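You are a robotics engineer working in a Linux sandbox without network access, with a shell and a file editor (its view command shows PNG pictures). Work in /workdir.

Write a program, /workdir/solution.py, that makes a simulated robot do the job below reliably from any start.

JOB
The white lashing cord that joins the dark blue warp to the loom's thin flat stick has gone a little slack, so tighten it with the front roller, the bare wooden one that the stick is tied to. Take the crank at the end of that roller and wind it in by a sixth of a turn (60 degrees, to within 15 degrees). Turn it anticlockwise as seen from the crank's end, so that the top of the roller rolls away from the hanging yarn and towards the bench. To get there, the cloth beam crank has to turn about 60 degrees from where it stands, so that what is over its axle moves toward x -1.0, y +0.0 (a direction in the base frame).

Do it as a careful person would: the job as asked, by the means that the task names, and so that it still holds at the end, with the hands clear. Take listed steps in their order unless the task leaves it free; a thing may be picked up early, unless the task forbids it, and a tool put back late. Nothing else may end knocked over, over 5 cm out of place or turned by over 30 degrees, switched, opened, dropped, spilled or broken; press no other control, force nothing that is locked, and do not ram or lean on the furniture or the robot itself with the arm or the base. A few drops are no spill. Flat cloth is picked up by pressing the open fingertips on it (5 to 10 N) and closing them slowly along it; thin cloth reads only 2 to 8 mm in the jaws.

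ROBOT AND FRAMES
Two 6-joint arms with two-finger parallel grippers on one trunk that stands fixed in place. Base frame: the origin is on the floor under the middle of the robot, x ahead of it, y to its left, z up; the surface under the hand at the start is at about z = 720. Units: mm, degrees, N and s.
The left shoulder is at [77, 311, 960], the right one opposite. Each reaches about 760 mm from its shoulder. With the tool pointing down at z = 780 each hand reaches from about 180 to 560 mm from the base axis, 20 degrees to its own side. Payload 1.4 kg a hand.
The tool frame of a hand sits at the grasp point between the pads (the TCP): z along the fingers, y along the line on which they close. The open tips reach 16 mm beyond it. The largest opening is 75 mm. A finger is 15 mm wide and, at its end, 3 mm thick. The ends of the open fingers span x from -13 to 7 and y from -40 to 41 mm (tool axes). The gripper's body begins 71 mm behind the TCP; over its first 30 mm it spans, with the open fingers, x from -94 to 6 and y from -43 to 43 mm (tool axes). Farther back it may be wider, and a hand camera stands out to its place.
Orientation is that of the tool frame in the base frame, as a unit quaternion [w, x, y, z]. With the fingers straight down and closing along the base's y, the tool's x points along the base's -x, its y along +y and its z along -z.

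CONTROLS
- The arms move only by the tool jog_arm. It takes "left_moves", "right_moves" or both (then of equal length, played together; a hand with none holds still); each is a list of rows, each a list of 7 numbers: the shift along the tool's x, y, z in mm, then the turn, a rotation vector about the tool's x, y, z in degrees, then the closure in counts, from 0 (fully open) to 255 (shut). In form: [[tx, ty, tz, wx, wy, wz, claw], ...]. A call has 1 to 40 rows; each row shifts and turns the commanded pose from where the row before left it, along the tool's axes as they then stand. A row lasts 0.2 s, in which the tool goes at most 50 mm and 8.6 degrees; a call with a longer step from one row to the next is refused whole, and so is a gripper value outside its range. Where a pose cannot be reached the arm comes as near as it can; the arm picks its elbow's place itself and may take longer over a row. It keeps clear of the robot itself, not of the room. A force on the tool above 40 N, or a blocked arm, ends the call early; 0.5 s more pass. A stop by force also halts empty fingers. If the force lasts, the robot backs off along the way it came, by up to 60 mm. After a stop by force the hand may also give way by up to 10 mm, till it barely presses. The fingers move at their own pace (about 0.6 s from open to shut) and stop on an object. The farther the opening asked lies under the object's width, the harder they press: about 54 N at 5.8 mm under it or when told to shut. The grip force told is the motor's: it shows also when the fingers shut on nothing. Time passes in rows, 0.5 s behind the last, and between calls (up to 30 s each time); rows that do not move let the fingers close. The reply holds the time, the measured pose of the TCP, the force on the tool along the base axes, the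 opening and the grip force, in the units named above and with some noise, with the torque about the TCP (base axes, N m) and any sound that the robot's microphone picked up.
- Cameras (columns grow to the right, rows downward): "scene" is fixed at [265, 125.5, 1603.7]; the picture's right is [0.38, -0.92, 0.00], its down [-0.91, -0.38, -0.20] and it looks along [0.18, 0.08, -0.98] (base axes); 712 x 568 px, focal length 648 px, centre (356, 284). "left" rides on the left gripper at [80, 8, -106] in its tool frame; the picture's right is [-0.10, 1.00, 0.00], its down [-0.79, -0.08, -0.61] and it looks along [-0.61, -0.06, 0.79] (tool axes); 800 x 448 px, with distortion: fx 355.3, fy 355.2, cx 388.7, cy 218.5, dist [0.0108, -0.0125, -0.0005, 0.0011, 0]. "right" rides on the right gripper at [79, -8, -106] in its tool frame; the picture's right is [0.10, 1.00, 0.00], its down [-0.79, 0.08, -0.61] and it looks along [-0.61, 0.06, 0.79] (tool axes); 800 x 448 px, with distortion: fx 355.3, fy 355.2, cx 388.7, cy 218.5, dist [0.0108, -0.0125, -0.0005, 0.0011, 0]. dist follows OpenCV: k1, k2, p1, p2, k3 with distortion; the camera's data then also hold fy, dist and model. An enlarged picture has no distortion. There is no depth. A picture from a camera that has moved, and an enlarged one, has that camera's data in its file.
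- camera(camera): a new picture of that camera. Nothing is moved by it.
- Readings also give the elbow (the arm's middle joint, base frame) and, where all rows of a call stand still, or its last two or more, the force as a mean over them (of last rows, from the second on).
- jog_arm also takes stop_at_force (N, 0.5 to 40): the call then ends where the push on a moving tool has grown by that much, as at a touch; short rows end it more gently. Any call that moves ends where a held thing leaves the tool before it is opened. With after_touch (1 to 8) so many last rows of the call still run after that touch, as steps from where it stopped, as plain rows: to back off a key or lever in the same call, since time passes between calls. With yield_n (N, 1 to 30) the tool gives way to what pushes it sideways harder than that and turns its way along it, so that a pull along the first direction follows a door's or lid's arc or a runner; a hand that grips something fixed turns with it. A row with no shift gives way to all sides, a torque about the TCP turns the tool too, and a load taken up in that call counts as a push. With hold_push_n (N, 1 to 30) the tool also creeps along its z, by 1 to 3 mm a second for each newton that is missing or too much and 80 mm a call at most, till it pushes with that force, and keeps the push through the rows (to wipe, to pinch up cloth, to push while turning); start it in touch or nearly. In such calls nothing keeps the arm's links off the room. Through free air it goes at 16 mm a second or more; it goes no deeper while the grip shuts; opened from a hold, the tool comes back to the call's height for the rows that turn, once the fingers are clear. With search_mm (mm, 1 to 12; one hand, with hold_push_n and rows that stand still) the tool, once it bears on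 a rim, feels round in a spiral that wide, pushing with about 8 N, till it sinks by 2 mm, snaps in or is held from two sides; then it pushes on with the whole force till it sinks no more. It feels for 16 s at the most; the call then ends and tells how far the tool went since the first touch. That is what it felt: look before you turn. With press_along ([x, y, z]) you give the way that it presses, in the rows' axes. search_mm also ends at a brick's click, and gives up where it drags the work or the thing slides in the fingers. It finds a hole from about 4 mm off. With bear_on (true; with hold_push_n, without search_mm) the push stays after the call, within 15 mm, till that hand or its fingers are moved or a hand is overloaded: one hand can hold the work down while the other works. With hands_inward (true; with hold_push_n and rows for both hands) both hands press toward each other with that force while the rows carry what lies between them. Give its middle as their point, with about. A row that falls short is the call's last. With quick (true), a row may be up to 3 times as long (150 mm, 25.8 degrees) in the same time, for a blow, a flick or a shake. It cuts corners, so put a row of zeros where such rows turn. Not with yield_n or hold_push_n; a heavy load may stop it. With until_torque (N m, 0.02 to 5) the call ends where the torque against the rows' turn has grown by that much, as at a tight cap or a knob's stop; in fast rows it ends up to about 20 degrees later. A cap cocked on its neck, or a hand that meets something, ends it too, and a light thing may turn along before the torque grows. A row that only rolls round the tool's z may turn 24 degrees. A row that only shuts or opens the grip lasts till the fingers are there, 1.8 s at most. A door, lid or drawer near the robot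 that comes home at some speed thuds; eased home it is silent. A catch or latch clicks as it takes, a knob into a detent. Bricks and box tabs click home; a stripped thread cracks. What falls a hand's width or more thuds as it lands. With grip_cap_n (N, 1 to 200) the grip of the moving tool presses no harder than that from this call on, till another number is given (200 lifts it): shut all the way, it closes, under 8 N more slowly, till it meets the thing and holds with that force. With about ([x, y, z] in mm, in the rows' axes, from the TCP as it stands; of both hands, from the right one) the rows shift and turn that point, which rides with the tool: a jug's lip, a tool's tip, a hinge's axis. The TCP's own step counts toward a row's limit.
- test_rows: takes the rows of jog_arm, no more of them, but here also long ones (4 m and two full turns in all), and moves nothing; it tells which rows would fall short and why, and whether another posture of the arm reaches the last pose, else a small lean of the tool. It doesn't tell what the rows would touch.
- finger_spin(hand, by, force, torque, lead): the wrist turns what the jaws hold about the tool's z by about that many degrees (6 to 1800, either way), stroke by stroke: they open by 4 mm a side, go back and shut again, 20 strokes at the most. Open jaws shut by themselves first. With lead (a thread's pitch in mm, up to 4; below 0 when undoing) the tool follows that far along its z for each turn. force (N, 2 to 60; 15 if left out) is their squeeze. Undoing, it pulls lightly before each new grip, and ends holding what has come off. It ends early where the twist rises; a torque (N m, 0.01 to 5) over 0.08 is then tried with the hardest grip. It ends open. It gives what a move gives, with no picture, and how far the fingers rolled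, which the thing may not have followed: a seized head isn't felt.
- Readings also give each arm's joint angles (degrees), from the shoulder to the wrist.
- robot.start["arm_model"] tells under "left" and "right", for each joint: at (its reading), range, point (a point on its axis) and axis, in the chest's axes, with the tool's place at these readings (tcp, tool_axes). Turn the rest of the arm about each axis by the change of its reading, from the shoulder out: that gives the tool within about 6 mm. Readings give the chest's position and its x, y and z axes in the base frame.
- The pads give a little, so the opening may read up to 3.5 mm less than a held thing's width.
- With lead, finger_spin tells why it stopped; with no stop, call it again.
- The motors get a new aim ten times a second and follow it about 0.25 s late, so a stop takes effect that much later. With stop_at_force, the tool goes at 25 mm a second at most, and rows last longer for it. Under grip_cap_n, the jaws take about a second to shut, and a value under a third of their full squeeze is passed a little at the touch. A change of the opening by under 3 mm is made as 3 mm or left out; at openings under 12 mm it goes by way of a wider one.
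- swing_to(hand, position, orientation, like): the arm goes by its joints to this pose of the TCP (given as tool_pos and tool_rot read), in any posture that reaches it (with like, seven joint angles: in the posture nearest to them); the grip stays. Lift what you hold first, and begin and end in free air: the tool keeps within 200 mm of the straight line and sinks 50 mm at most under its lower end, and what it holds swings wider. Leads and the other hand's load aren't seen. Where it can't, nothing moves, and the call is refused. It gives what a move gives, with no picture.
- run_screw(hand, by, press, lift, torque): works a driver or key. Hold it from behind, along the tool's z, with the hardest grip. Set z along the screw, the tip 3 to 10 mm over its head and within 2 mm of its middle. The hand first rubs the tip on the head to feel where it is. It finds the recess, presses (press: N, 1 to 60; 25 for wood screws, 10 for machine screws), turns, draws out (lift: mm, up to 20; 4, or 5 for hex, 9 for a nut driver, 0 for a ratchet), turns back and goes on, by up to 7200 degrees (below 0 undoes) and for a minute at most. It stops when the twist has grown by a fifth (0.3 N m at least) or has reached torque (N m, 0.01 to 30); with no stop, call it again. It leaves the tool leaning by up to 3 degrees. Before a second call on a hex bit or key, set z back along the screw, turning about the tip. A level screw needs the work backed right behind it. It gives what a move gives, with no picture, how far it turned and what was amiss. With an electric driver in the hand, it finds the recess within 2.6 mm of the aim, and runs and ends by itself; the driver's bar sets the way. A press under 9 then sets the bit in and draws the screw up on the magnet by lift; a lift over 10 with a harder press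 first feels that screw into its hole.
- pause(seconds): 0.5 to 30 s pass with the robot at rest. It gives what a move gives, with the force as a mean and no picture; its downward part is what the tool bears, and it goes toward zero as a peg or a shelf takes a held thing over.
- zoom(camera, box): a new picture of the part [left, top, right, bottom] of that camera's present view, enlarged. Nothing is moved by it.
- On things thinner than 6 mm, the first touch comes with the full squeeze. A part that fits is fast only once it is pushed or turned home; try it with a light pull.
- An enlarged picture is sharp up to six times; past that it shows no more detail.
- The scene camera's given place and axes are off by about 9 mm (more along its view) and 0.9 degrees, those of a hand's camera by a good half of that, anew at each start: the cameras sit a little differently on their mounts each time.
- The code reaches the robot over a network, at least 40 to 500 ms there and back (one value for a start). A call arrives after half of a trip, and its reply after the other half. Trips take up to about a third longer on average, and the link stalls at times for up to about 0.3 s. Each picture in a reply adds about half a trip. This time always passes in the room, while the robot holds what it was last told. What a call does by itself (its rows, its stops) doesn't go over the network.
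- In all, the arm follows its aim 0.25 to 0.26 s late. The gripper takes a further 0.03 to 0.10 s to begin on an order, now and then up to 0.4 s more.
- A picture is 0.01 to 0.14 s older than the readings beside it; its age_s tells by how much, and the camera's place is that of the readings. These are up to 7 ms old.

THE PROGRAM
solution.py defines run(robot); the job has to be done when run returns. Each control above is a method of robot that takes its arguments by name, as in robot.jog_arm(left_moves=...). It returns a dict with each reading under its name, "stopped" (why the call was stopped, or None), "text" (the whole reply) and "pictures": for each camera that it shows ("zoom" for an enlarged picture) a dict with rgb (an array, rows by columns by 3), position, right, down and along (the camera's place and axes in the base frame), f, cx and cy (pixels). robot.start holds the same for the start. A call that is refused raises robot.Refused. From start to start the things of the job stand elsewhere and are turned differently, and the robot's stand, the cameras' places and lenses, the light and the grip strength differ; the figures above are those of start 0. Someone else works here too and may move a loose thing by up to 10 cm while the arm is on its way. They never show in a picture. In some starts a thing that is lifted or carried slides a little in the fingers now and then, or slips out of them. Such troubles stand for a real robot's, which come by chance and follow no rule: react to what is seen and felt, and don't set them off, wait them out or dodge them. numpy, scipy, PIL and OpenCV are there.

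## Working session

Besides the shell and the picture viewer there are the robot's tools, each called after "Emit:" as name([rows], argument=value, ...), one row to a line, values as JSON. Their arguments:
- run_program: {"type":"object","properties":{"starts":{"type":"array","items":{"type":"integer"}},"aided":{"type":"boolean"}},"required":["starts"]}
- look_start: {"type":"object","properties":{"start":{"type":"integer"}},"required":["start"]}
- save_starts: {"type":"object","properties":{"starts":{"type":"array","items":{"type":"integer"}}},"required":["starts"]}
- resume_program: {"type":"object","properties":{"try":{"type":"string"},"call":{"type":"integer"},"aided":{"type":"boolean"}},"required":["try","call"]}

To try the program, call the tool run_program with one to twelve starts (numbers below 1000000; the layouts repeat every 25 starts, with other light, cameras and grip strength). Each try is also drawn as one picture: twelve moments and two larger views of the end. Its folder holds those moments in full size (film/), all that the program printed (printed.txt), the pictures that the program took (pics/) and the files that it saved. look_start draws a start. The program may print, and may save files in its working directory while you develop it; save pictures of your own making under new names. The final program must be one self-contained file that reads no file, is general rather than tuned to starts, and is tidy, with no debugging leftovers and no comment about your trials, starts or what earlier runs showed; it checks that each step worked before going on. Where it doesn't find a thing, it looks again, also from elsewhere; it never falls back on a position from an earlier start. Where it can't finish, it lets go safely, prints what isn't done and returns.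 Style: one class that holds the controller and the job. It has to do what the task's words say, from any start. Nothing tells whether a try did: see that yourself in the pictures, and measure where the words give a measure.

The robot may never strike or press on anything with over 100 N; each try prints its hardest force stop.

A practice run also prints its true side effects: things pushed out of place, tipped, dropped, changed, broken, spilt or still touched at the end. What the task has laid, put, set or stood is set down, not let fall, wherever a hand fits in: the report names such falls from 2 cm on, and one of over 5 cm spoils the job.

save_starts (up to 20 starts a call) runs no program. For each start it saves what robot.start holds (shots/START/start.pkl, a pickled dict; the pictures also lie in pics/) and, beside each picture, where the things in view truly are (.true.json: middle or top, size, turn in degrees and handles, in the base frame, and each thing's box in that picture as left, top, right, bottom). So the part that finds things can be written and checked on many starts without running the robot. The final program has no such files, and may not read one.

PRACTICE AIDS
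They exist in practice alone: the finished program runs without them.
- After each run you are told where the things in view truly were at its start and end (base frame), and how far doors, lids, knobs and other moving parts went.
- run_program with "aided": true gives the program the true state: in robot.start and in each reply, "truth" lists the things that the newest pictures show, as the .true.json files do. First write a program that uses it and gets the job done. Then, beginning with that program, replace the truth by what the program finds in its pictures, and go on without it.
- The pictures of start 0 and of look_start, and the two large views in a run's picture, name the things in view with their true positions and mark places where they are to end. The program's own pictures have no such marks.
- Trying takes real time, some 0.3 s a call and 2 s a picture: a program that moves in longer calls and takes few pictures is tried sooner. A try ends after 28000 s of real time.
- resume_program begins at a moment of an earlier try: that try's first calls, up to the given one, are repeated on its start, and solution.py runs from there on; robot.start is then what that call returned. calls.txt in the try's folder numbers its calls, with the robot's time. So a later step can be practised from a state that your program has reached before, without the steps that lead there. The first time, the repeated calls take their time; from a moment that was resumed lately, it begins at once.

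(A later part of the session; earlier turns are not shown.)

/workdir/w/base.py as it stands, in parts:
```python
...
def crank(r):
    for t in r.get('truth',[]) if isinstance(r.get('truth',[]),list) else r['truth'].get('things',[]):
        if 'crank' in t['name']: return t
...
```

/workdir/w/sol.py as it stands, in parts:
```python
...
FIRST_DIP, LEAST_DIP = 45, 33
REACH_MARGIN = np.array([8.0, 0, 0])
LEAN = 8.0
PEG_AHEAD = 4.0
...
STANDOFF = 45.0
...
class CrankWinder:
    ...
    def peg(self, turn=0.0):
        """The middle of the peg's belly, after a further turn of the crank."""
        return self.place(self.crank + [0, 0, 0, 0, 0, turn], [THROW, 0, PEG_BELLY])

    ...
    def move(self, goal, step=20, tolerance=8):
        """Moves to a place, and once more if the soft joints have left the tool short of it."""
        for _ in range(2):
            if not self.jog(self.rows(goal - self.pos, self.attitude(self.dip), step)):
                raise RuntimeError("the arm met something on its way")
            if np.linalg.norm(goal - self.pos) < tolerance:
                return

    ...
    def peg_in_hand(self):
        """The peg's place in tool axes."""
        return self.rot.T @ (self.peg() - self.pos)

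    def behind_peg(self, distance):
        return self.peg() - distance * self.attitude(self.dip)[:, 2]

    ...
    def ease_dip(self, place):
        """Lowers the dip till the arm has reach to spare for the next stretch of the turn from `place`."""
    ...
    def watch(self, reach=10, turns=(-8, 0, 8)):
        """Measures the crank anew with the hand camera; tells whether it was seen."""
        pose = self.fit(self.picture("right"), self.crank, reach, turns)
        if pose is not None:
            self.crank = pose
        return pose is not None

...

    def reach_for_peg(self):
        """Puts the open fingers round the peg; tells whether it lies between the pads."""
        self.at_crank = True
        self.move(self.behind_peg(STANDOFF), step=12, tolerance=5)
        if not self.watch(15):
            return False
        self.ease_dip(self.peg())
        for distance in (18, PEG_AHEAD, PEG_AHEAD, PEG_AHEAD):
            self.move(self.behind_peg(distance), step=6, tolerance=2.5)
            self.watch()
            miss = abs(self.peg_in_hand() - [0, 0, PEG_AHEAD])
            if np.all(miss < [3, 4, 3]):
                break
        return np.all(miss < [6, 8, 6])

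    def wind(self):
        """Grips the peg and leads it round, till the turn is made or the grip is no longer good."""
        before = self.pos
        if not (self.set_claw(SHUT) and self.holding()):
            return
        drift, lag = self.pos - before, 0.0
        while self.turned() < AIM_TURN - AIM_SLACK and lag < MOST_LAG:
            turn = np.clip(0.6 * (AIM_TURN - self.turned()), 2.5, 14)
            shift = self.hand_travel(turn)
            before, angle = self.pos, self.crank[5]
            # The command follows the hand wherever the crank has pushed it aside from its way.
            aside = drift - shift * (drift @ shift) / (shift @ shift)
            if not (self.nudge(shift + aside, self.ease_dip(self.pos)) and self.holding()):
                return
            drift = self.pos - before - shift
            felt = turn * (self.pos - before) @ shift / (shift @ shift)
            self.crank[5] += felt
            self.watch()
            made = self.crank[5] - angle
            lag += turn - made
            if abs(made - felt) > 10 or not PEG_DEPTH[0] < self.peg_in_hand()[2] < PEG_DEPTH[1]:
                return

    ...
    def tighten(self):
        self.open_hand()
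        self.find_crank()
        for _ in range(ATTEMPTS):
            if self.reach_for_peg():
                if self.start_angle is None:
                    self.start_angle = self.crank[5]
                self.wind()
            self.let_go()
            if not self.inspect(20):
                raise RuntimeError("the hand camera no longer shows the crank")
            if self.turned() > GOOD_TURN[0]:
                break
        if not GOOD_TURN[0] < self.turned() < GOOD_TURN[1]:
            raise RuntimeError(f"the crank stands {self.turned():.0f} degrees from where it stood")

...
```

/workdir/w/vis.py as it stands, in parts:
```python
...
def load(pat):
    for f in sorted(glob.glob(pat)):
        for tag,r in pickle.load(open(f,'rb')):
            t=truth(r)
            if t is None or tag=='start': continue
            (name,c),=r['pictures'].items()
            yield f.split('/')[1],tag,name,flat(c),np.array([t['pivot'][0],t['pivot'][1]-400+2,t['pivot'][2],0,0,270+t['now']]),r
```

```bash
cd /workdir && for s in 6 56 16; do echo == $s; cut -c1-200 runs/011_start$s/trace.txt | sed -n '/WIND/,$p' | grep -v FIT; done; for s in 6 14 16 31 39 56 64 66; do echo $s $(grep '^dip' runs/011_start$s/trace.txt | tail -1) $(grep -c reach runs/011_start$s/trace.txt) $(grep -B1 WOUND runs/011_start$s/trace.txt | head -1 | grep -o 'err \[[^]]*\]'); done
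```

```text
== 6
WIND
  jog 3 t 25.7 sum [0 0 0 0 0 0] pos [666.3 -22.8 669.3] dip 45.3 el 55.5 F [-4.5, -1.5, 3.0] gap 18.7 rel [-0.6 -0.1  3.4] now -60.0  
  jog 3 t 27.5 sum [-0.7  0.2  8.1  0.   0.   0. ] pos [670.1 -22.9 666.5] dip 45.9 el 52.0 F [-15.1, -5.9, 9.5] gap 18.7 rel [ 0.1 -0.8 -1.2] now -53.9  
  jog 3 t 30.2 sum [-1.   1.7  8.   0.   0.   0. ] pos [678.5 -22.9 662.5] dip 45.5 el 46.5 F [-9.4, -3.8, 6.0] gap 18.5 rel [ 1.4 -2.8 -6.5] now -39.4  
  jog 3 t 33.4 sum [-1.2  4.4  7.2  0.   0.   0. ] pos [686.6 -22.7 660.8] dip 45.6 el 39.5 F [-3.3, -1.0, 3.2] gap 18.4 rel [ 1.  -4.2 -7.4] now -29.2  
dip 41
  jog 3 t 37.3 sum [-0.8  5.3  6.5 -4.  -0.  -0.5] pos [694.1 -22.5 658.2] dip 42.3 el 37.8 F [-9.0, -3.4, 5.9] gap 18.2 rel [ 1.  -3.  -9.1] now -14.1  
  jog 2 t 39.7 sum [-0.5  2.3  2.8  0.   0.   0. ] pos [698.8 -22.6 658.6] dip 42.0 el 34.0 F [-9.6, -5.4, 6.1] gap 18.0 rel [ 1.  -3.4 -7. ] now -9.0  
  jog 1 t 42.0 sum [-0.3  2.3  0.8  0.   0.   0. ] pos [701.  -23.5 659.3] dip 41.9 el 32.3 F [-10.2, -4.6, 4.8] gap 18.0 rel [ 1.7 -2.3 -5.7] now -7.6  
  jog 1 t 44.3 sum [-1.   1.8  0.6  0.   0.   0. ] pos [701.5 -23.4 658.8] dip 41.8 el 31.7 F [-11.7, -4.4, 6.8] gap 18.0 rel [ 1.1 -0.9 -5.8] now -6.5  
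  jog 1 t 46.6 sum [-0.1  0.4  1.4  0.   0.   0. ] pos [703.7 -23.4 659. ] dip 41.5 el 29.1 F [-14.5, -5.5, 9.6] gap 17.8 rel [ 1.1 -1.7 -6.6] now -4.0  
WOUND 56.79057441074798 -3.8
LETGO
  jog 3 t 49.3 sum [0 0 0 0 0 0] pos [703.7 -23.  656.8] dip 41.6 el 27.6 F [-1.7, 0.5, 1.2] gap 75.1 rel [ 0.8  1.7 -7. ] now -3.7  
  jog 5 t 51.4 sum [ 2.7 13.8 -5.2  0.   0.   0. ] pos [708.2 -22.5 667.3] dip 41.7 el 24.3 F [7.2, 2.4, -4.8] gap 75.1 rel [-0.2 -9.1 -3.4] now -3.7  
  jog 6 t 53.5 sum [  0.   -9.1 -12.    0.    0.    0. ] pos [687.1 -26.9 653.5] dip 43.4 el 42.0 F [4.0, 2.1, -2.6] gap 75.1 rel [ 3.2 15.3  3.2] now -3.7  
  jog 7 t 55.7 sum [  0.   15.3 -12.    0.    0.    0. ] pos [690.6 -26.1 675.2] dip 42.8 el 45.3 F [6.5, 2.5, -5.1] gap 75.1 rel [ 0.9 -3.  15.3] now -3.7  
  jog 5 t 57.6 sum [  0.  -3. -12.   0.   0.   0.] pos [678.3 -28.6 678.7] dip 43.4 el 53.8 F [6.8, 2.0, -3.2] gap 75.1 rel [ 1.9  3.  26.9] now -3.7  
  jog 5 t 59.5 sum [ -0.   3. -12.   0.   0.   0.] pos [672.8 -29.3 689.9] dip 43.3 el 58.6 F [11.9, 5.1, -7.2] gap 75.1 rel [ 0.9 -1.4 38.6] now -3.7  
  jog 3 t 61.0 sum [-0.  -1.4 -6.4  0.   0.   0. ] pos [666.8 -31.9 692.2] dip 43.4 el 62.4 F [7.6, 3.3, -4.5] gap 75.1 rel [ 2.8  1.2 44.8] now -3.7  
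  jog 7 t 63.2 sum [  42.2   42.1 -105.4   -2.4    0.4    0.1] pos [615.2  -3.6 801.5] dip 40.0 el 86.9 F [6.9, 2.7, -2.0] gap 75.1 rel [-41.4 -52.1 149.4] now -3.7  
The front roller is wound in by 56 degrees.
== 56
WIND
  jog 3 t 20.7 sum [0 0 0 0 0 0] pos [666.3 -23.6 669.2] dip 45.2 el 55.9 F [-1.7, -0.6, 1.8] gap 18.7 rel [-0.5  0.4  3.8] now -60.0  
  jog 3 t 22.1 sum [-0.6 -0.5  8.1  0.   0.   0. ] pos [670.3 -23.4 666.6] dip 45.8 el 52.3 F [-10.6, -4.3, 7.7] gap 18.7 rel [-0.1 -0.6 -0.9] now -54.1  
  jog 3 t 24.4 sum [-0.8  1.8  8.   0.   0.   0. ] pos [678.5 -23.9 662.5] dip 45.4 el 46.9 F [-9.3, -2.7, 7.9] gap 18.3 rel [ 1.7 -2.7 -6.1] now -39.9  
  jog 3 t 26.8 sum [-1.6  4.1  7.2  0.   0.   0. ] pos [688.  -24.2 660.5] dip 45.4 el 39.2 F [3.3, 2.9, 0.1] gap 18.3 rel [ 1.8 -5.4 -7.6] now -27.8  
dip 41
  jog 3 t 29.4 sum [-1.3  5.7  6.2 -4.  -0.  -0.6] pos [694.3 -23.6 658.2] dip 42.5 el 37.8 F [-6.6, -2.1, 4.9] gap 17.9 rel [ 1.2 -2.4 -8.6] now -14.7  
  jog 2 t 31.7 sum [-0.1  2.4  3.6  0.   0.   0. ] pos [700.5 -22.8 658.4] dip 41.5 el 32.7 F [-6.0, -1.9, 4.5] gap 17.9 rel [ 0.5 -4.1 -8.5] now -6.4  
  jog 1 t 33.2 sum [0.5 2.4 0.6 0.  0.  0. ] pos [702.4 -23.2 658.7] dip 41.4 el 30.6 F [-10.1, -3.8, 6.0] gap 17.9 rel [ 1.5 -1.1 -6.6] now -4.9  
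dip 39
  jog 1 t 35.1 sum [-0.5  1.3  0.8 -2.  -0.  -0.3] pos [704.  -22.6 657.8] dip 39.4 el 32.2 F [-8.1, -2.1, 6.3] gap 17.9 rel [ 0.9  0.4 -7.6] now 1.4  
WOUND 60.47767684949312 1.4
LETGO
  jog 3 t 37.2 sum [0 0 0 0 0 0] pos [703.7 -24.2 656.5] dip 39.4 el 32.7 F [-5.1, -1.4, 2.9] gap 74.9 rel [ 2.2  2.2 -6.6] now 1.6  
  jog 5 t 38.9 sum [ 2.6 14.  -4.7  0.   0.   0. ] pos [703.3 -24.6 657.1] dip 40.5 el 31.5 F [-3.6, -2.4, -0.5] gap 74.9 rel [ 2.5  1.9 -5.9] now 1.6  
  jog 5 t 40.6 sum [ -0.    1.9 -12.    0.    0.    0. ] pos [693.8 -26.5 661.8] dip 41.2 el 41.8 F [9.9, 3.7, -6.1] gap 74.9 rel [2.9 4.5 4.5] now 1.6  
  jog 5 t 42.2 sum [  0.    4.5 -12.    0.    0.    0. ] pos [687.5 -28.1 671.5] dip 41.3 el 49.2 F [6.6, 4.1, -5.2] gap 74.9 rel [ 3.   1.4 15.7] now 1.5  
  jog 5 t 43.9 sum [ -0.    1.4 -12.    0.    0.    0. ] pos [679.1 -29.6 681. ] dip 41.3 el 56.1 F [6.5, 3.2, -4.0] gap 74.9 rel [ 2.8 -0.2 28.4] now 1.5  
  jog 5 t 45.5 sum [ -0.   -0.2 -12.    0.    0.    0. ] pos [672.  -31.7 688.5] dip 41.3 el 61.5 F [7.1, 2.6, -4.2] gap 74.9 rel [ 3.5 -1.1 38.9] now 1.5  
  jog 3 t 46.8 sum [-0.  -1.1 -6.1  0.   0.   0. ] pos [666.3 -32.9 691.2] dip 41.3 el 64.8 F [6.2, 2.7, -4.7] gap 74.9 rel [ 3.7  0.6 45.1] now 1.5  
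  jog 7 t 48.9 sum [  43.4   43.4 -103.5   -2.2   -0.     0.6] pos [611.7  -3.8 797.7] dip 38.5 el 89.2 F [6.7, 2.4, -3.3] gap 74.9 rel [-40.3 -50.9 149. ] now 1.5  
The front roller is wound in by 60 degrees.
== 16
WIND
  jog 3 t 22.6 sum [0 0 0 0 0 0] pos [669.  -30.9 654.4] dip 45.4 el 53.2 F [-4.5, -2.3, 3.2] gap 18.8 rel [ 0.5 -0.2  3.6] now -60.0  
  jog 3 t 24.3 sum [-1.1 -1.1  8.   0.   0.   0. ] pos [672.8 -31.4 649.1] dip 46.0 el 49.0 F [-15.0, -6.0, 8.6] gap 18.8 rel [ 1.9  0.8 -2.8] now -49.4  
  jog 3 t 26.7 sum [-1.6  0.3  8.   0.   0.   0. ] pos [679.4 -31.2 643.9] dip 45.7 el 43.6 F [-11.2, -3.7, 6.2] gap 18.6 rel [ 1.9 -1.  -6.7] now -34.2  
dip 43
  jog 3 t 29.9 sum [-1.   2.4  7.6 -2.  -0.  -0.3] pos [685.8 -31.3 639.7] dip 43.9 el 40.1 F [-9.5, -2.7, 5.3] gap 18.3 rel [ 1.9 -1.6 -8.2] now -20.2  
  jog 2 t 32.1 sum [-1.   1.9  5.4  0.   0.   0. ] pos [691.5 -31.6 637.1] dip 43.8 el 34.2 F [-17.7, -6.3, 10.6] gap 18.3 rel [ 2.6 -2.  -8.7] now -9.6  
dip 41
  jog 1 t 34.8 sum [-0.8  0.8  2.1 -2.  -0.  -0.3] pos [693.9 -30.7 637. ] dip 42.0 el 34.3 F [-5.9, -2.8, 5.8] gap 18.0 rel [ 1.5 -1.3 -6.9] now -4.4  
  jog 1 t 36.8 sum [0.7 1.2 1.  0.  0.  0. ] pos [695.  -30.8 636.2] dip 41.8 el 32.8 F [-14.7, -5.3, 7.8] gap 18.0 rel [ 1.4 -0.  -6.9] now -1.4  
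WOUND 57.95665757234241 -1.4
LETGO
  jog 3 t 39.7 sum [0 0 0 0 0 0] pos [694.8 -30.5 636.4] dip 41.9 el 33.0 F [-1.1, -0.1, 0.8] gap 74.8 rel [ 1.5  0.6 -5.7] now -1.3  
  jog 5 t 41.5 sum [ 2.6 13.8 -5.3  0.   0.   0. ] pos [696.5 -31.2 638.7] dip 41.9 el 32.3 F [5.2, 1.8, -4.0] gap 74.8 rel [ 2.2 -2.3 -5.4] now -1.4  
  jog 5 t 43.4 sum [  0.   -2.3 -12.    0.    0.    0. ] pos [681.9 -34.8 637.1] dip 43.1 el 44.4 F [10.1, 5.2, -7.2] gap 74.8 rel [4.2 8.8 4.7] now -1.4  
  jog 5 t 45.2 sum [  0.    8.8 -12.    0.    0.    0. ] pos [680.  -36.4 651.6] dip 43.2 el 49.8 F [8.9, 3.4, -7.5] gap 74.8 rel [ 4.4 -0.5 16.1] now -1.4  
  jog 5 t 47.0 sum [  0.   -0.5 -12.    0.    0.    0. ] pos [671.  -38.5 659.4] dip 43.1 el 56.9 F [6.4, 2.6, -4.9] gap 74.8 rel [ 4.8 -0.  28.1] now -1.4  
  jog 5 t 48.8 sum [  0.  -0. -12.   0.   0.   0.] pos [662.5 -40.7 666.7] dip 43.1 el 62.9 F [6.5, 1.6, -5.6] gap 74.8 rel [ 5.4  0.5 39.5] now -1.4  
  jog 2 t 50.0 sum [ 0.   0.5 -5.5  0.   0.   0. ] pos [658.3 -41.1 671.1] dip 43.3 el 65.5 F [7.5, 2.0, -5.9] gap 74.8 rel [ 5.   0.3 45.6] now -1.4  
  jog 7 t 52.3 sum [  44.9   41.6 -104.5   -2.3   -0.1    0.7] pos [607.7  -9.2 778.3] dip 40.2 el 89.8 F [6.3, 2.1, -3.7] gap 74.8 rel [-42.  -51.2 147.8] now -1.4  
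The front roller is wound in by 58 degrees.
6 dip 41 0 err [ 9.2 4.1 23.3 3. 0.3 4.3]
14 dip 37 0 err [ 7.1 0.9 -5.2 -1. -0.2 -1.8]
16 dip 41 0 err [ 1.4 -2.2 0.9 2.3 0.4 -0.5]
31 dip 41 0 err [ 9.3 4.1 23. 2.9 -0.5 4.8]
39 dip 35 0 err [ 8. 0.7 -5.5 -1.4 -0.9 -1.3]
56 dip 39 0 err [ 7.3 5. 22.2 1.6 0.3 4.2]
64 dip 37 0 err [ 6.7 0.2 -5.2 -1.6 -1.3 -1.2]
66 dip 41 0 err [ 2.5 -1.8 -0.7 1.8 0.7 -0.6]
```

```bash
cd /workdir && python3 - <<'E'
s=open('w/sol.py').read()
s=s.replace("REACH_MARGIN = np.array([8.0, 0, 0])","REACH_MARGIN = np.array([6.0, 0, 0])")
old=s[s.index("    def reach_for_peg(self):"):s.index("    def wind(self):")]
new='''    def reach_for_peg(self):
        """Puts the open fingers round the peg; tells whether it lies between the pads."""
        self.at_crank = True
        angles = [self.crank[5]]
        self.move(self.behind_peg(STANDOFF), step=12, tolerance=5)
        if not self.watch(15):
            return False
        angles.append(self.crank[5])
        self.ease_dip(self.peg())
        for distance in (18, PEG_AHEAD, PEG_AHEAD, PEG_AHEAD):
            self.move(self.behind_peg(distance), step=6, tolerance=2.5)
            if self.watch():
                angles.append(self.crank[5])
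            miss = abs(self.peg_in_hand() - [0, 0, PEG_AHEAD])
            if np.all(miss < [3, 4, 3]):
                break
        if self.start_angle is None:
            self.start_angle = np.median(angles)
        return np.all(miss < [6, 8, 6])

'''
s=s.replace(old,new)
s=s.replace('''            if self.reach_for_peg():
                if self.start_angle is None:
                    self.start_angle = self.crank[5]
                self.wind()
''','''            if self.reach_for_peg():
                self.wind()
''')
open('w/sol.py','w').write(s)
E
cat > w/fault.py <<'E'


class Faulty(Dbg):
    """fault injection: scene camera blind; first winding loses the peg; some hand pictures unusable"""
    n = 0
    def search(self, camera):
        r = camera != 'scene' and super().search(camera)
        print('SEARCH', camera, r, self.pos)
        return r
    def holding(self):
        self.n += 1
        return super().holding() and self.n != 3
def run(robot):
    w = Faulty(robot)
    import contextlib, io
    buf = io.StringIO()
    try:
        with contextlib.redirect_stdout(buf): w.run()
    finally:
        open('trace.txt', 'w').write(buf.getvalue()); print(buf.getvalue().splitlines()[-1], 'fails', buf.getvalue().count('FAIL'), 'grips', buf.getvalue().count('WIND'), 'searches', buf.getvalue().count('SEARCH'))
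        pickle.dump(dict(log=w.log, shift=w.camera_shift), open('log.pkl', 'wb'))
E
cat w/sol.py w/dbg.py w/fault.py > solution.py; python3 -c "import solution"
python3 - <<'E'
import json,pickle
for i in range(25):
    d=json.load(open(f'/workdir/shots/{i}/pics/000_scene.true.json'))
    s=pickle.load(open(f'/workdir/shots/{i}/start.pkl','rb'))
    c=[t for t in d['things'] if 'crank' in t['name']]
    print(i,[ (t['pivot'][0],t['pivot'][1]-398,t['pivot'][2]) for t in c], s['right_tool_pos'], s['left_tool_pos'])
E
```

```text
0 [(640.0, 2.0, 665.0)] [367.7, -141.2, 941.8] [338.5, 518.1, 900.1]
1 [(640.0, 2.0, 665.0)] [391.9, -199.1, 899.2] [336.0, 517.5, 899.2]
2 [(640.0, 2.0, 665.0)] [291.2, -161.1, 987.6] [268.4, 458.8, 954.1]
3 [(640.0, 2.0, 665.0)] [345.4, -190.5, 890.7] [338.5, 518.1, 885.0]
4 [(640.0, -48.0, 665.0)] [301.6, -142.1, 990.9] [280.2, 436.5, 982.6]
5 [(640.0, -48.0, 665.0)] [353.7, -176.9, 889.6] [356.9, 495.1, 914.0]
6 [(690.0, 2.0, 665.0)] [352.1, -179.3, 923.9] [335.2, 518.6, 940.5]
7 [(640.0, 2.0, 665.0)] [364.2, -152.8, 919.5] [269.1, 457.3, 995.0]
8 [(640.0, 2.0, 665.0)] [361.2, -156.7, 943.7] [363.9, 147.8, 939.9]
9 [(640.0, 2.0, 665.0)] [308.8, -127.2, 979.7] [336.1, 517.8, 907.7]
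10 [(640.0, -48.0, 665.0)] [341.0, -197.6, 971.5] [353.1, 490.3, 917.0]
11 [(690.0, -48.0, 665.0)] [394.8, -241.1, 924.8] [353.2, 494.7, 885.4]
12 [(640.0, -48.0, 665.0)] [298.3, -150.8, 979.6] [351.6, 489.9, 948.4]
13 [(640.0, 2.0, 665.0)] [358.9, -164.4, 943.8] [336.3, 518.1, 915.1]
14 [(690.0, 2.0, 665.0)] [355.2, -164.4, 932.4] [335.3, 518.9, 941.9]
15 [(640.0, 2.0, 665.0)] [358.7, -163.4, 947.4] [336.0, 517.2, 937.4]
16 [(690.0, 2.0, 665.0)] [350.3, -180.2, 922.7] [337.0, 517.8, 897.8]
17 [(640.0, 2.0, 665.0)] [364.0, -152.7, 931.0] [334.4, 514.0, 944.8]
18 [(640.0, -48.0, 665.0)] [339.0, -200.6, 974.7] [353.5, 493.9, 939.7]
19 [(640.0, 2.0, 665.0)] [387.8, -178.0, 897.9] [335.7, 518.2, 905.7]
20 [(640.0, -48.0, 665.0)] [333.8, -210.5, 937.5] [279.2, 435.9, 984.7]
21 [(640.0, 2.0, 665.0)] [368.1, -142.1, 906.2] [338.2, 518.4, 908.3]
22 [(640.0, 2.0, 665.0)] [366.2, -141.6, 922.3] [337.7, 518.2, 893.4]
23 [(640.0, -48.0, 665.0)] [361.1, -219.2, 937.7] [280.6, 437.2, 988.7]
24 [(640.0, 2.0, 665.0)] [359.8, -161.5, 942.3] [269.7, 457.4, 978.0]
```

Emit:
run_program(starts=[0,8,17,22,31,39,11,4], aided=true)

```text
start 0: the program ran to its end; ended at 94 s after 68 calls; force stops 0; side effects: none; picture: runs/012_start0/film.png
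truly, at the start (base frame, mm): cloth beam crank middle [640.0, 372.0, 665.0], turned to -60.0 degrees (shut 0.0, open 360.0); threading hook middle [490.0, -339.0, 724.0], turned -78.0 degrees; apron tie middle [660.0, 477.0, 669.0]; apron tie middle [659.0, 640.0, 669.0]; cloth beam pawl middle [669.0, 41.0, 692.0], turned to 1.7 degrees (shut 0.0, open 100.0); long wound shuttle middle [415.0, -538.0, 727.0], turned -89.0 degrees
truly, at the end (base frame, mm): cloth beam crank middle [640.0, 372.0, 665.0], turned to -1.9 degrees (shut 0.0, open 360.0); cloth beam pawl middle [671.0, 41.0, 694.0], turned to 6.9 degrees (shut 0.0, open 100.0); apron tie middle [662.0, 115.0, 666.0]; threading hook middle [490.0, -339.0, 724.0], turned -78.0 degrees; knot tail middle [800.0, 171.0, 628.0]; apron tie middle [660.0, 282.0, 666.0]; knot tail middle [808.0, 193.0, 629.0]; cone of yarn middle [845.0, -298.0, 805.0], turned 70.0 degrees; knot tail middle [806.0, 229.0, 617.0]; apron tie middle [659.0, 470.0, 666.0]; apron tie middle [658.0, 632.0, 666.0]
truly, parts that move: cloth beam crank turns from 0 (shut) to 360 (open) degrees: -60 at the start, -60.1 to -1.8 on the way, -1.9 at the end; cloth beam pawl turns from 0 (shut) to 100 (open) degrees: 1.7 at the start, -0 to 6.9 on the way, 6.9 at the end
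The front roller is wound in by 57 degrees. fails 4 grips 2 searches 4

start 8: the program ran to its end; ended at 80 s after 65 calls; force stops 0; side effects: none; picture: runs/012_start8/film.png
truly, at the start (base frame, mm): cloth beam crank middle [640.0, 372.0, 665.0], turned to -60.0 degrees (shut 0.0, open 360.0); threading hook middle [490.0, -357.0, 724.0], turned -78.0 degrees; apron tie middle [663.0, 122.0, 668.0]; cloth beam pawl middle [669.0, 41.0, 692.0], turned to 1.7 degrees (shut 0.0, open 100.0); apron tie middle [661.0, 276.0, 668.0]
truly, at the end (base frame, mm): cloth beam crank middle [640.0, 372.0, 665.0], turned to -2.3 degrees (shut 0.0, open 360.0); cloth beam pawl middle [671.0, 41.0, 694.0], turned to 6.8 degrees (shut 0.0, open 100.0); apron tie middle [662.0, 115.0, 666.0]; threading hook middle [490.0, -357.0, 724.0], turned -78.0 degrees; apron tie middle [661.0, 283.0, 666.0]; knot tail middle [799.0, 170.0, 630.0]; lashing cord middle [619.0, 278.0, 590.0]; knot tail middle [807.0, 193.0, 631.0]; knot tail middle [808.0, 223.0, 613.0]; cone of yarn middle [845.0, -316.0, 805.0], turned 70.0 degrees; marker thread middle [963.0, 143.0, 678.0]
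truly, parts that move: cloth beam crank turns from 0 (shut) to 360 (open) degrees: -60 at the start, -60 to -2.3 on the way, -2.3 at the end; cloth beam pawl turns from 0 (shut) to 100 (open) degrees: 1.7 at the start, 1.7 to 6.8 on the way, 6.8 at the end
The front roller is wound in by 57 degrees. fails 3 grips 2 searches 4

start 17: the program ran to its end; ended at 91 s after 63 calls; force stops 0; side effects: none; picture: runs/012_start17/film.png
truly, at the start (base frame, mm): cloth beam crank middle [640.0, 372.0, 665.0], turned to -60.0 degrees (shut 0.0, open 360.0); threading hook middle [490.0, -270.0, 724.0], turned -78.0 degrees; long wound shuttle middle [415.0, -469.0, 727.0], turned -89.0 degrees; pick-up stick middle [572.0, -455.0, 722.0], turned -92.0 degrees; apron tie middle [660.0, 477.0, 669.0]; weaving comb middle [496.0, -496.0, 725.0], turned -97.0 degrees; cloth beam pawl middle [669.0, 41.0, 692.0], turned to 1.7 degrees (shut 0.0, open 100.0); apron tie middle [659.0, 640.0, 669.0]
truly, at the end (base frame, mm): cloth beam crank middle [640.0, 372.0, 665.0], turned to -4.9 degrees (shut 0.0, open 360.0); cloth beam pawl middle [671.0, 41.0, 694.0], turned to 6.1 degrees (shut 0.0, open 100.0); apron tie middle [662.0, 115.0, 666.0]; threading hook middle [490.0, -270.0, 724.0], turned -78.0 degrees; apron tie middle [661.0, 283.0, 666.0]; knot tail middle [801.0, 171.0, 626.0]; lashing cord middle [619.0, 278.0, 589.0]; knot tail middle [809.0, 193.0, 628.0]; cone of yarn middle [845.0, -229.0, 805.0], turned 70.0 degrees; knot tail middle [809.0, 222.0, 612.0]; apron tie middle [660.0, 470.0, 666.0]; marker thread middle [963.0, 143.0, 678.0]; apron tie middle [659.0, 632.0, 666.0]; pick-up stick middle [572.0, -455.0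, 722.0], turned -92.0 degrees
truly, parts that move: cloth beam crank turns from 0 (shut) to 360 (open) degrees: -60 at the start, -60 to -4.9 on the way, -4.9 at the end; cloth beam pawl turns from 0 (shut) to 100 (open) degrees: 1.7 at the start, 1.6 to 6.1 on the way, 6.1 at the end
The front roller is wound in by 56 degrees. fails 3 grips 2 searches 4

start 22: the program ran to its end; ended at 69 s after 63 calls; force stops 0; side effects: none; picture: runs/012_start22/film.png
truly, at the start (base frame, mm): cloth beam crank middle [640.0, 372.0, 665.0], turned to -60.0 degrees (shut 0.0, open 360.0); threading hook middle [490.0, -261.0, 724.0], turned -78.0 degrees; long wound shuttle middle [415.0, -460.0, 727.0], turned -89.0 degrees; apron tie middle [660.0, 477.0, 669.0]; apron tie middle [659.0, 640.0, 669.0]; cloth beam pawl middle [669.0, 41.0, 692.0], turned to 1.7 degrees (shut 0.0, open 100.0); pick-up stick middle [572.0, -446.0, 722.0], turned -92.0 degrees; weaving comb middle [496.0, -487.0, 725.0], turned -97.0 degrees
truly, at the end (base frame, mm): cloth beam crank middle [640.0, 372.0, 665.0], turned to -1.1 degrees (shut 0.0, open 360.0); cloth beam pawl middle [671.0, 41.0, 694.0], turned to 7.0 degrees (shut 0.0, open 100.0); threading hook middle [490.0, -261.0, 724.0], turned -78.0 degrees; apron tie middle [662.0, 115.0, 666.0]; cone of yarn middle [845.0, -220.0, 805.0], turned 70.0 degrees; knot tail middle [799.0, 170.0, 630.0]; apron tie middle [660.0, 283.0, 666.0]; knot tail middle [806.0, 192.0, 632.0]; lashing cord middle [618.0, 278.0, 590.0]; knot tail middle [807.0, 223.0, 614.0]; apron tie middle [659.0, 470.0, 666.0]; apron tie middle [658.0, 632.0, 666.0]; pick-up stick middle [572.0, -446.0, 722.0], turned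 -92.0 degrees; warp stick middle [628.0, -450.0, 721.0], turned -90.0 degrees; warp stick middle [659.0, -456.0, 721.0], turned -90.0 degrees; cone of yarn middle [855.0, -360.0, 805.0], turned 70.0 degrees
truly, parts that move: cloth beam crank turns from 0 (shut) to 360 (open) degrees: -60 at the start, -60 to -1.1 on the way, -1.1 at the end; cloth beam pawl turns from 0 (shut) to 100 (open) degrees: 1.7 at the start, -0 to 7 on the way, 7 at the end
The front roller is wound in by 59 degrees. fails 1 grips 2 searches 2

start 31: the program ran to its end; ended at 87 s after 74 calls; force stops 0; side effects: none; picture: runs/012_start31/film.png
truly, at the start (base frame, mm): cloth beam crank middle [690.0, 372.0, 665.0], turned to -60.0 degrees (shut 0.0, open 360.0); threading hook middle [540.0, -272.0, 724.0], turned -78.0 degrees; long wound shuttle middle [465.0, -471.0, 727.0], turned -89.0 degrees; weaving comb middle [546.0, -498.0, 725.0], turned -97.0 degrees; pick-up stick middle [622.0, -457.0, 722.0], turned -92.0 degrees; warp stick middle [678.0, -461.0, 721.0], turned -90.0 degrees; warp stick middle [709.0, -467.0, 721.0], turned -90.0 degrees; apron tie middle [710.0, 477.0, 669.0]
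truly, at the end (base frame, mm): cloth beam crank middle [690.0, 372.0, 665.0], turned to 1.7 degrees (shut 0.0, open 360.0); cloth beam pawl middle [719.0, 41.0, 692.0], turned to -0.0 degrees (shut 0.0, open 100.0); apron tie middle [711.0, 114.0, 666.0]; threading hook middle [540.0, -272.0, 724.0], turned -78.0 degrees; knot tail middle [848.0, 169.0, 631.0]; apron tie middle [710.0, 282.0, 666.0]; knot tail middle [856.0, 191.0, 633.0]; cone of yarn middle [895.0, -231.0, 805.0], turned 70.0 degrees; knot tail middle [856.0, 227.0, 616.0]; pick-up stick middle [622.0, -457.0, 722.0], turned -92.0 degrees; apron tie middle [709.0, 470.0, 666.0]
truly, parts that move: cloth beam crank turns from 0 (shut) to 360 (open) degrees: -60 at the start, -60 to 1.7 on the way, 1.7 at the end; cloth beam pawl turns from 0 (shut) to 100 (open) degrees: 1.7 at the start, -0 to 6.7 on the way, -0 at the end
The front roller is wound in by 62 degrees. fails 3 grips 2 searches 4

start 39: the program ran to its end; ended at 73 s after 48 calls; force stops 0; side effects: none; picture: runs/012_start39/film.png
truly, at the start (base frame, mm): cloth beam crank middle [690.0, 372.0, 665.0], turned to -60.0 degrees (shut 0.0, open 360.0); threading hook middle [540.0, -268.0, 724.0], turned -78.0 degrees; long wound shuttle middle [465.0, -467.0, 727.0], turned -89.0 degrees
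truly, at the end (base frame, mm): cloth beam crank middle [690.0, 372.0, 665.0], turned to -31.0 degrees (shut 0.0, open 360.0); cloth beam pawl middle [721.0, 41.0, 693.0], turned to 4.8 degrees (shut 0.0, open 100.0); apron tie middle [712.0, 118.0, 667.0]; threading hook middle [540.0, -268.0, 724.0], turned -78.0 degrees; cone of yarn middle [895.0, -227.0, 805.0], turned 70.0 degrees; apron tie middle [711.0, 279.0, 666.0]; knot tail middle [851.0, 171.0, 626.0]; knot tail middle [859.0, 193.0, 628.0]; lashing cord middle [669.0, 278.0, 589.0]; knot tail middle [859.0, 222.0, 611.0]; pick-up stick middle [622.0, -453.0, 722.0], turned -92.0 degrees; marker thread middle [1013.0, 143.0, 678.0]; cone of yarn middle [905.0, -367.0, 805.0], turned 70.0 degrees; warp stick middle [678.0, -457.0, 721.0], turned -90.0 degrees
truly, parts that move: cloth beam crank turns from 0 (shut) to 360 (open) degrees: -60 at the start, -60.1 to -31 on the way, -31 at the end; cloth beam pawl turns from 0 (shut) to 100 (open) degrees: 1.7 at the start, 1.6 to 6.7 on the way, 4.8 at the end
  jog 3 t 72.4 sum [ -1.6  41.8 -13.8  -5.7   0.7   1.4] pos [639.1 -26.2 783.1] dip 33.6 el 87.1 F [5.4, 4.2, -4.6] gap 75.0 rel [ -15.2 -100.6  124.5] now -31.0   fails 0 grips 1 searches 2

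start 11: the program ran to its end; ended at 81 s after 67 calls; force stops 0; side effects: none; picture: runs/012_start11/film.png
truly, at the start (base frame, mm): cloth beam crank middle [690.0, 322.0, 665.0], turned to -60.0 degrees (shut 0.0, open 360.0); threading hook middle [540.0, -323.0, 724.0], turned -78.0 degrees; long wound shuttle middle [465.0, -522.0, 727.0], turned -89.0 degrees; pick-up stick middle [622.0, -508.0, 722.0], turned -92.0 degrees; weaving comb middle [546.0, -549.0, 725.0], turned -97.0 degrees; apron tie middle [710.0, 427.0, 669.0]; apron tie middle [709.0, 590.0, 669.0]; warp stick middle [678.0, -512.0, 721.0], turned -90.0 degrees
truly, at the end (base frame, mm): cloth beam crank middle [690.0, 322.0, 665.0], turned to 0.2 degrees (shut 0.0, open 360.0); cloth beam pawl middle [719.0, -9.0, 692.0], turned to -0.0 degrees (shut 0.0, open 100.0); apron tie middle [711.0, 65.0, 666.0]; threading hook middle [540.0, -323.0, 724.0], turned -78.0 degrees; apron tie middle [710.0, 232.0, 666.0]; knot tail middle [848.0, 119.0, 630.0]; lashing cord middle [668.0, 228.0, 590.0]; knot tail middle [856.0, 142.0, 632.0]; cone of yarn middle [895.0, -282.0, 805.0], turned 70.0 degrees; knot tail middle [857.0, 173.0, 614.0]; apron tie middle [709.0, 420.0, 666.0]; apron tie middle [708.0, 582.0, 666.0]; marker thread middle [1013.0, 93.0, 678.0]; pick-up stick middle [622.0, -508.0, 722.0], turned -92.0 degrees
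truly, parts that move: cloth beam crank turns from 0 (shut) to 360 (open) degrees: -60 at the start, -60.2 to 0.2 on the way, 0.2 at the end; cloth beam pawl turns from 0 (shut) to 100 (open) degrees: 1.7 at the start, -0 to 7 on the way, -0 at the end
The front roller is wound in by 61 degrees. fails 3 grips 2 searches 4

start 4: the program ran to its end; ended at 79 s after 60 calls; force stops 0; side effects: none; picture: runs/012_start4/film.png
truly, at the start (base frame, mm): cloth beam crank middle [640.0, 322.0, 665.0], turned to -60.0 degrees (shut 0.0, open 360.0); threading hook middle [490.0, -333.0, 724.0], turned -78.0 degrees
truly, at the end (base frame, mm): cloth beam crank middle [640.0, 322.0, 665.0], turned to -2.5 degrees (shut 0.0, open 360.0); cloth beam pawl middle [671.0, -9.0, 694.0], turned to 6.7 degrees (shut 0.0, open 100.0); apron tie middle [662.0, 65.0, 666.0]; threading hook middle [490.0, -333.0, 724.0], turned -78.0 degrees; apron tie middle [661.0, 233.0, 666.0]; knot tail middle [799.0, 120.0, 630.0]; knot tail middle [807.0, 143.0, 631.0]; cone of yarn middle [845.0, -292.0, 805.0], turned 70.0 degrees; knot tail middle [807.0, 177.0, 615.0]; marker thread middle [963.0, 93.0, 678.0]
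truly, parts that move: cloth beam crank turns from 0 (shut) to 360 (open) degrees: -60 at the start, -60.1 to -2.5 on the way, -2.5 at the end; cloth beam pawl turns from 0 (shut) to 100 (open) degrees: 1.7 at the start, 1.7 to 6.7 on the way, 6.7 at the end
The front roller is wound in by 57 degrees. fails 0 grips 2 searches 2
```

```bash
cd /workdir && cut -c1-330 runs/012_start39/trace.txt; tail -15 runs/012_start39/calls.txt | cut -c1-250
```

```text
calibrate True [1.7 4.9 0.4]
SEARCH scene False [ 287.3 -168.4  988.6]
FIT ok [677.9 -10.4 632.7  -2.7   0.1 212.5] [ 94. 100.] d [ -8.5  -4.2   7.9  -2.7   0.1 -27.5] n 6 err [-12.1 -12.4 -32.3  -2.7   0.1   2.5] rel [-372.4  126.1  365.6] cpu 0.4
SEARCH right True [ 287.3 -168.4  988.6]
  jog 20 t 8.1 sum [-102.8  155.   323.4  -40.8  -29.3   81.4] pos [574.3 -24.5 765.3] dip 45.3 el 97.9 F [-5.8, -4.0, 3.6] gap 75.0 rel [-39.7 -42.1 157. ] now -60.0  
FIT ok [694.9   0.1 643.6  -1.9  -0.9 208.2] [93. 85.] d [17.  10.5 10.8  0.8 -1.  -4.2] n 6 err [  4.9  -1.9 -21.4  -1.9  -0.9  -1.8] rel [-29.2 -22.6 161. ] cpu 0.3
  jog 11 t 12.1 sum [-28.9 -23.1 116.   -0.3  -0.2   0.3] pos [646.7 -33.7 668.7] dip 44.2 el 68.4 F [-6.7, -3.5, 4.5] gap 75.0 rel [-2.9 -6.9 43.8] now -60.0  
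  jog 1 t 13.4 sum [-3.  -6.3 -1.2  0.8  0.2 -0.4] pos [644.4 -34.1 666.1] dip 44.6 el 68.7 F [-2.8, -0.6, 2.9] gap 75.0 rel [-2.6 -3.1 43.7] now -60.0  
FIT ok [700.1   2.5 648.   -1.3  -0.7 205.4] [94. 97.] d [ 5.2  2.4  4.4  0.6  0.2 -2.8] n 6 err [ 10.1   0.5 -17.   -1.3  -0.7  -4.6] rel [-0.1  3.9 43.8] cpu 0.2
  jog 5 t 16.5 sum [-0.1  4.1 25.8  0.4 -0.  -0.1] pos [663.6 -32.8 649.8] dip 44.9 el 56.3 F [-11.8, -3.2, 6.2] gap 75.0 rel [ 2.2  2.1 18.8] now -60.0  
  jog 1 t 17.6 sum [2.1 2.2 0.8 0.1 0.1 0.3] pos [665.5 -31.1 650.8] dip 44.8 el 55.4 F [-6.5, -2.3, 3.2] gap 75.0 rel [ 0.6  0.  17.9] now -60.0  
FIT ok [699.7   4.  651.   -1.5  -0.6 207.4] [ 97. 100.] d [-0.4  1.5  3.  -0.2  0.1  2. ] n 6 err [  9.7   2.  -14.   -1.5  -0.6  -2.6] rel [ 2.2  1.7 16.4] cpu 0.2
  jog 3 t 19.9 sum [ 2.2  1.8 12.4  0.2  0.1  0.1] pos [675.1 -27.1 644.4] dip 45.4 el 46.3 F [-8.7, -4.2, 5.8] gap 75.0 rel [-0.2 -0.4  4.7] now -60.0  
FIT ok [698.6   2.9 654.8  -1.5  -0.5 207.8] [100. 100.] d [-1.1 -1.1  3.8  0.1  0.1  0.4] n 6 err [  8.6   0.9 -10.2  -1.5  -0.5  -2.2] rel [-0.9  1.4  1.3] cpu 0.2
WIND
  jog 3 t 25.2 sum [0 0 0 0 0 0] pos [676.5 -26.7 644.7] dip 45.2 el 45.7 F [-7.5, -3.4, 4.5] gap 18.5 rel [-1.2  0.2  0.5] now -60.1  
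  jog 3 t 27.2 sum [-0.6  0.3  8.2  0.   0.   0. ] pos [679.9 -26.7 640.2] dip 45.5 el 41.2 F [-12.5, -5.0, 7.3] gap 18.3 rel [-0.4  1.  -5.1] now -47.4  
FIT ok [697.6   3.  656.7  -1.5  -0.5 221.2] [100. 100.] d [-1.   0.1  1.9 -0.1  0.1  3.6] n 6 err [ 7.6  1.  -8.3 -1.5 -0.5 -1.4] rel [-1.   0.6 -1.6] cpu 0.2
dip 41
  jog 3 t 30.8 sum [-1.1  0.6  8.  -4.  -0.  -0.6] pos [687.2 -26.8 635.1] dip 42.3 el 38.5 F [-6.3, -2.6, 5.3] gap 18.0 rel [  0.5  -0.4 -10.3] now -31.0  
WOUND 13.579157037029887 -31.0
LETGO
  jog 3 t 32.8 sum [0 0 0 0 0 0] pos [689.5 -27.  637.3] dip 41.3 el 38.5 F [-2.3, -1.3, 3.3] gap 75.0 rel [  0.6  -3.4 -10.6] now -31.0  
  jog 5 t 34.7 sum [ 2.7 13.8 -5.1  0.   0.   0. ] pos [689.1 -26.6 636.4] dip 41.9 el 37.4 F [-6.4, -3.2, 2.7] gap 75.0 rel [  0.3  -2.6 -10.9] now -31.0  
  jog 5 t 36.6 sum [  0.   -2.6 -12.    0.    0.    0. ] pos [674.4 -31.  634. ] dip 43.2 el 47.9 F [8.0, 3.1, -6.6] gap 75.0 rel [ 3.2  9.  -1.3] now -31.0  
  jog 6 t 38.8 sum [ -0.   9. -12.   0.   0.   0.] pos [672.1 -31.7 649.7] dip 43.1 el 53.1 F [8.7, 2.5, -6.7] gap 75.0 rel [ 2.3 -0.9 11.2] now -31.0  
  jog 5 t 40.7 sum [ -0.   -0.9 -12.    0.    0.    0. ] pos [663.3 -34.8 656.1] dip 43.2 el 59.7 F [6.6, 2.2, -5.4] gap 75.0 rel [ 3.9  0.5 22.3] now -31.0  
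  jog 5 t 42.6 sum [  0.    0.5 -12.    0.    0.    0. ] pos [654.9 -35.3 664.6] dip 43.3 el 65.1 F [6.8, 2.6, -4.7] gap 75.0 rel [ 2.8  0.1 34.2] now -31.0  
  jog 4 t 44.4 sum [  0.    0.1 -10.8   0.    0.    0. ] pos [647.5 -37.8 672.1] dip 43.1 el 69.8 F [5.5, 2.2, -3.0] gap 75.0 rel [ 3.9 -0.4 44.9] now -31.0  
  jog 7 t 46.7 sum [  43.4   41.3 -105.2   -2.1    0.2    0.6] pos [594.3  -6.7 781.8] dip 40.1 el 93.6 F [6.8, 2.2, -3.7] gap 75.0 rel [-44.  -51.9 150.6] now -31.0  
FIT ok [693.9  -0.7 645.9  -1.9  -1.3 238.3] [92. 95.] d [ -3.7  -3.7 -10.8  -0.4  -0.8  17.1] n 6 err [  3.9  -2.7 -19.1  -1.9  -1.3  -0.7] rel [-49.4 -62.6 160.7] cpu 0.2
  jog 12 t 50.8 sum [-48.6 -61.3 116.3   0.9  -0.3  -0.4] pos [647.9 -37.5 666.6] dip 40.4 el 71.0 F [-6.1, -2.8, 4.3] gap 75.0 rel [-1.  -9.3 51.2] now -31.0  
  jog 1 t 51.9 sum [-1.3 -8.8  6.2  0.6  0.4 -0.1] pos [647.4 -36.9 655.1] dip 40.9 el 69.0 F [-6.5, -2.1, 4.5] gap 75.0 rel [-1.2  0.2 44.1] now -31.0  
FIT ok [700.6   3.3 648.9  -1.4  -0.7 237.6] [ 99. 100.] d [ 6.7  4.1  3.   0.5  0.5 -0.7] n 6 err [ 10.6   1.3 -16.1  -1.4  -0.7  -1.4] rel [ 2.4  6.7 47.9] cpu 0.2
dip 33
  jog 6 t 56.7 sum [ 2.5  2.6 30.2 -7.8 -0.3 -1.3] pos [676.1 -29.6 645.1] dip 33.0 el 56.6 F [-6.0, -1.8, 6.5] gap 75.0 rel [-0.6 -7.  18.1] now -31.0  
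  jog 2 t 58.0 sum [-0.5 -7.   0.1 -0.  -0.3 -0.2] pos [678.1 -27.5 647.6] dip 31.9 el 56.1 F [-3.1, -1.4, 5.0] gap 75.0 rel [ -2.8 -10.5  17.2] now -31.0  
FIT ok [700.7   6.4 649.8  -1.6  -1.  239.7] [100. 100.] d [ 0.1  3.   0.9 -0.2 -0.3  2.1] n 6 err [ 10.7   4.4 -15.2  -1.6  -1.    0.7] rel [ 0.1 -9.7 18. ] cpu 0.2
  jog 3 t 60.3 sum [ 0.2 -9.5 14.1  1.1 -0.6 -0.4] pos [681.1 -26.5 643.4] dip 31.6 el 53.2 F [-0.7, -0.1, -0.3] gap 75.0 rel [-0.1 -7.8 13.1] now -31.0 stopped in row 3 (right hand): the arm was blocked; the commanded pose is now the measured one 
The roller is not known to be wound in by a sixth of a turn: the arm met something on its way.
LETGO
  jog 5 t 62.2 sum [ 2.5 14.5 -2.8  0.   0.   0. ] pos [681.9 -25.7 646.8] dip 32.1 el 53.2 F [6.4, 2.1, -7.6] gap 75.0 rel [ -1.1 -11.   14.2] now -31.0  
  jog 6 t 64.3 sum [ -0. -11. -12.   0.   0.   0.] pos [672.1 -28.5 653.2] dip 31.5 el 60.5 F [10.7, 3.5, -6.8] gap 75.0 rel [ -0.2 -11.5  26. ] now -31.0  
  jog 6 t 66.4 sum [  0.  -11.5 -12.    0.    0.    0. ] pos [664.2 -28.8 663.4] dip 29.5 el 66.8 F [6.0, 1.1, -1.5] gap 75.0 rel [ -2.  -17.3  37.4] now -31.0  
  jog 7 t 68.8 sum [ -0.  -17.3  -7.6   0.    0.    0. ] pos [662.1 -29.1 675.1] dip 26.2 el 70.2 F [7.4, 1.8, -1.4] gap 75.0 rel [ -3.7 -28.8  43.4] now -31.0  
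  jog 6 t 70.9 sum [ 13.   86.1 -70.1   6.7  -1.2  -1.6] pos [627.9 -26.8 743.5] dip 38.7 el 85.0 F [1.3, -0.4, -3.7] gap 75.0 rel [-10.6 -51.3 117.3] now -31.0  
  jog 3 t 72.4 sum [ -1.6  41.8 -13.8  -5.7   0.7   1.4] pos [639.1 -26.2 783.1] dip 33.6 el 87.1 F [5.4, 4.2, -4.6] gap 75.0 rel [ -15.2 -100.6  124.5] now -31.0  
34 52.3 s camera
35 53.2 s test_rows
36 53.8 s test_rows
37 54.2 s test_rows
38 54.6 s test_rows
39 56.7 s jog_arm
40 58.0 s jog_arm
41 58.5 s camera
42 60.3 s jog_arm
43 62.2 s jog_arm
44 64.3 s jog_arm
45 66.4 s jog_arm
46 68.8 s jog_arm
47 70.9 s jog_arm
48 72.4 s jog_arm
```

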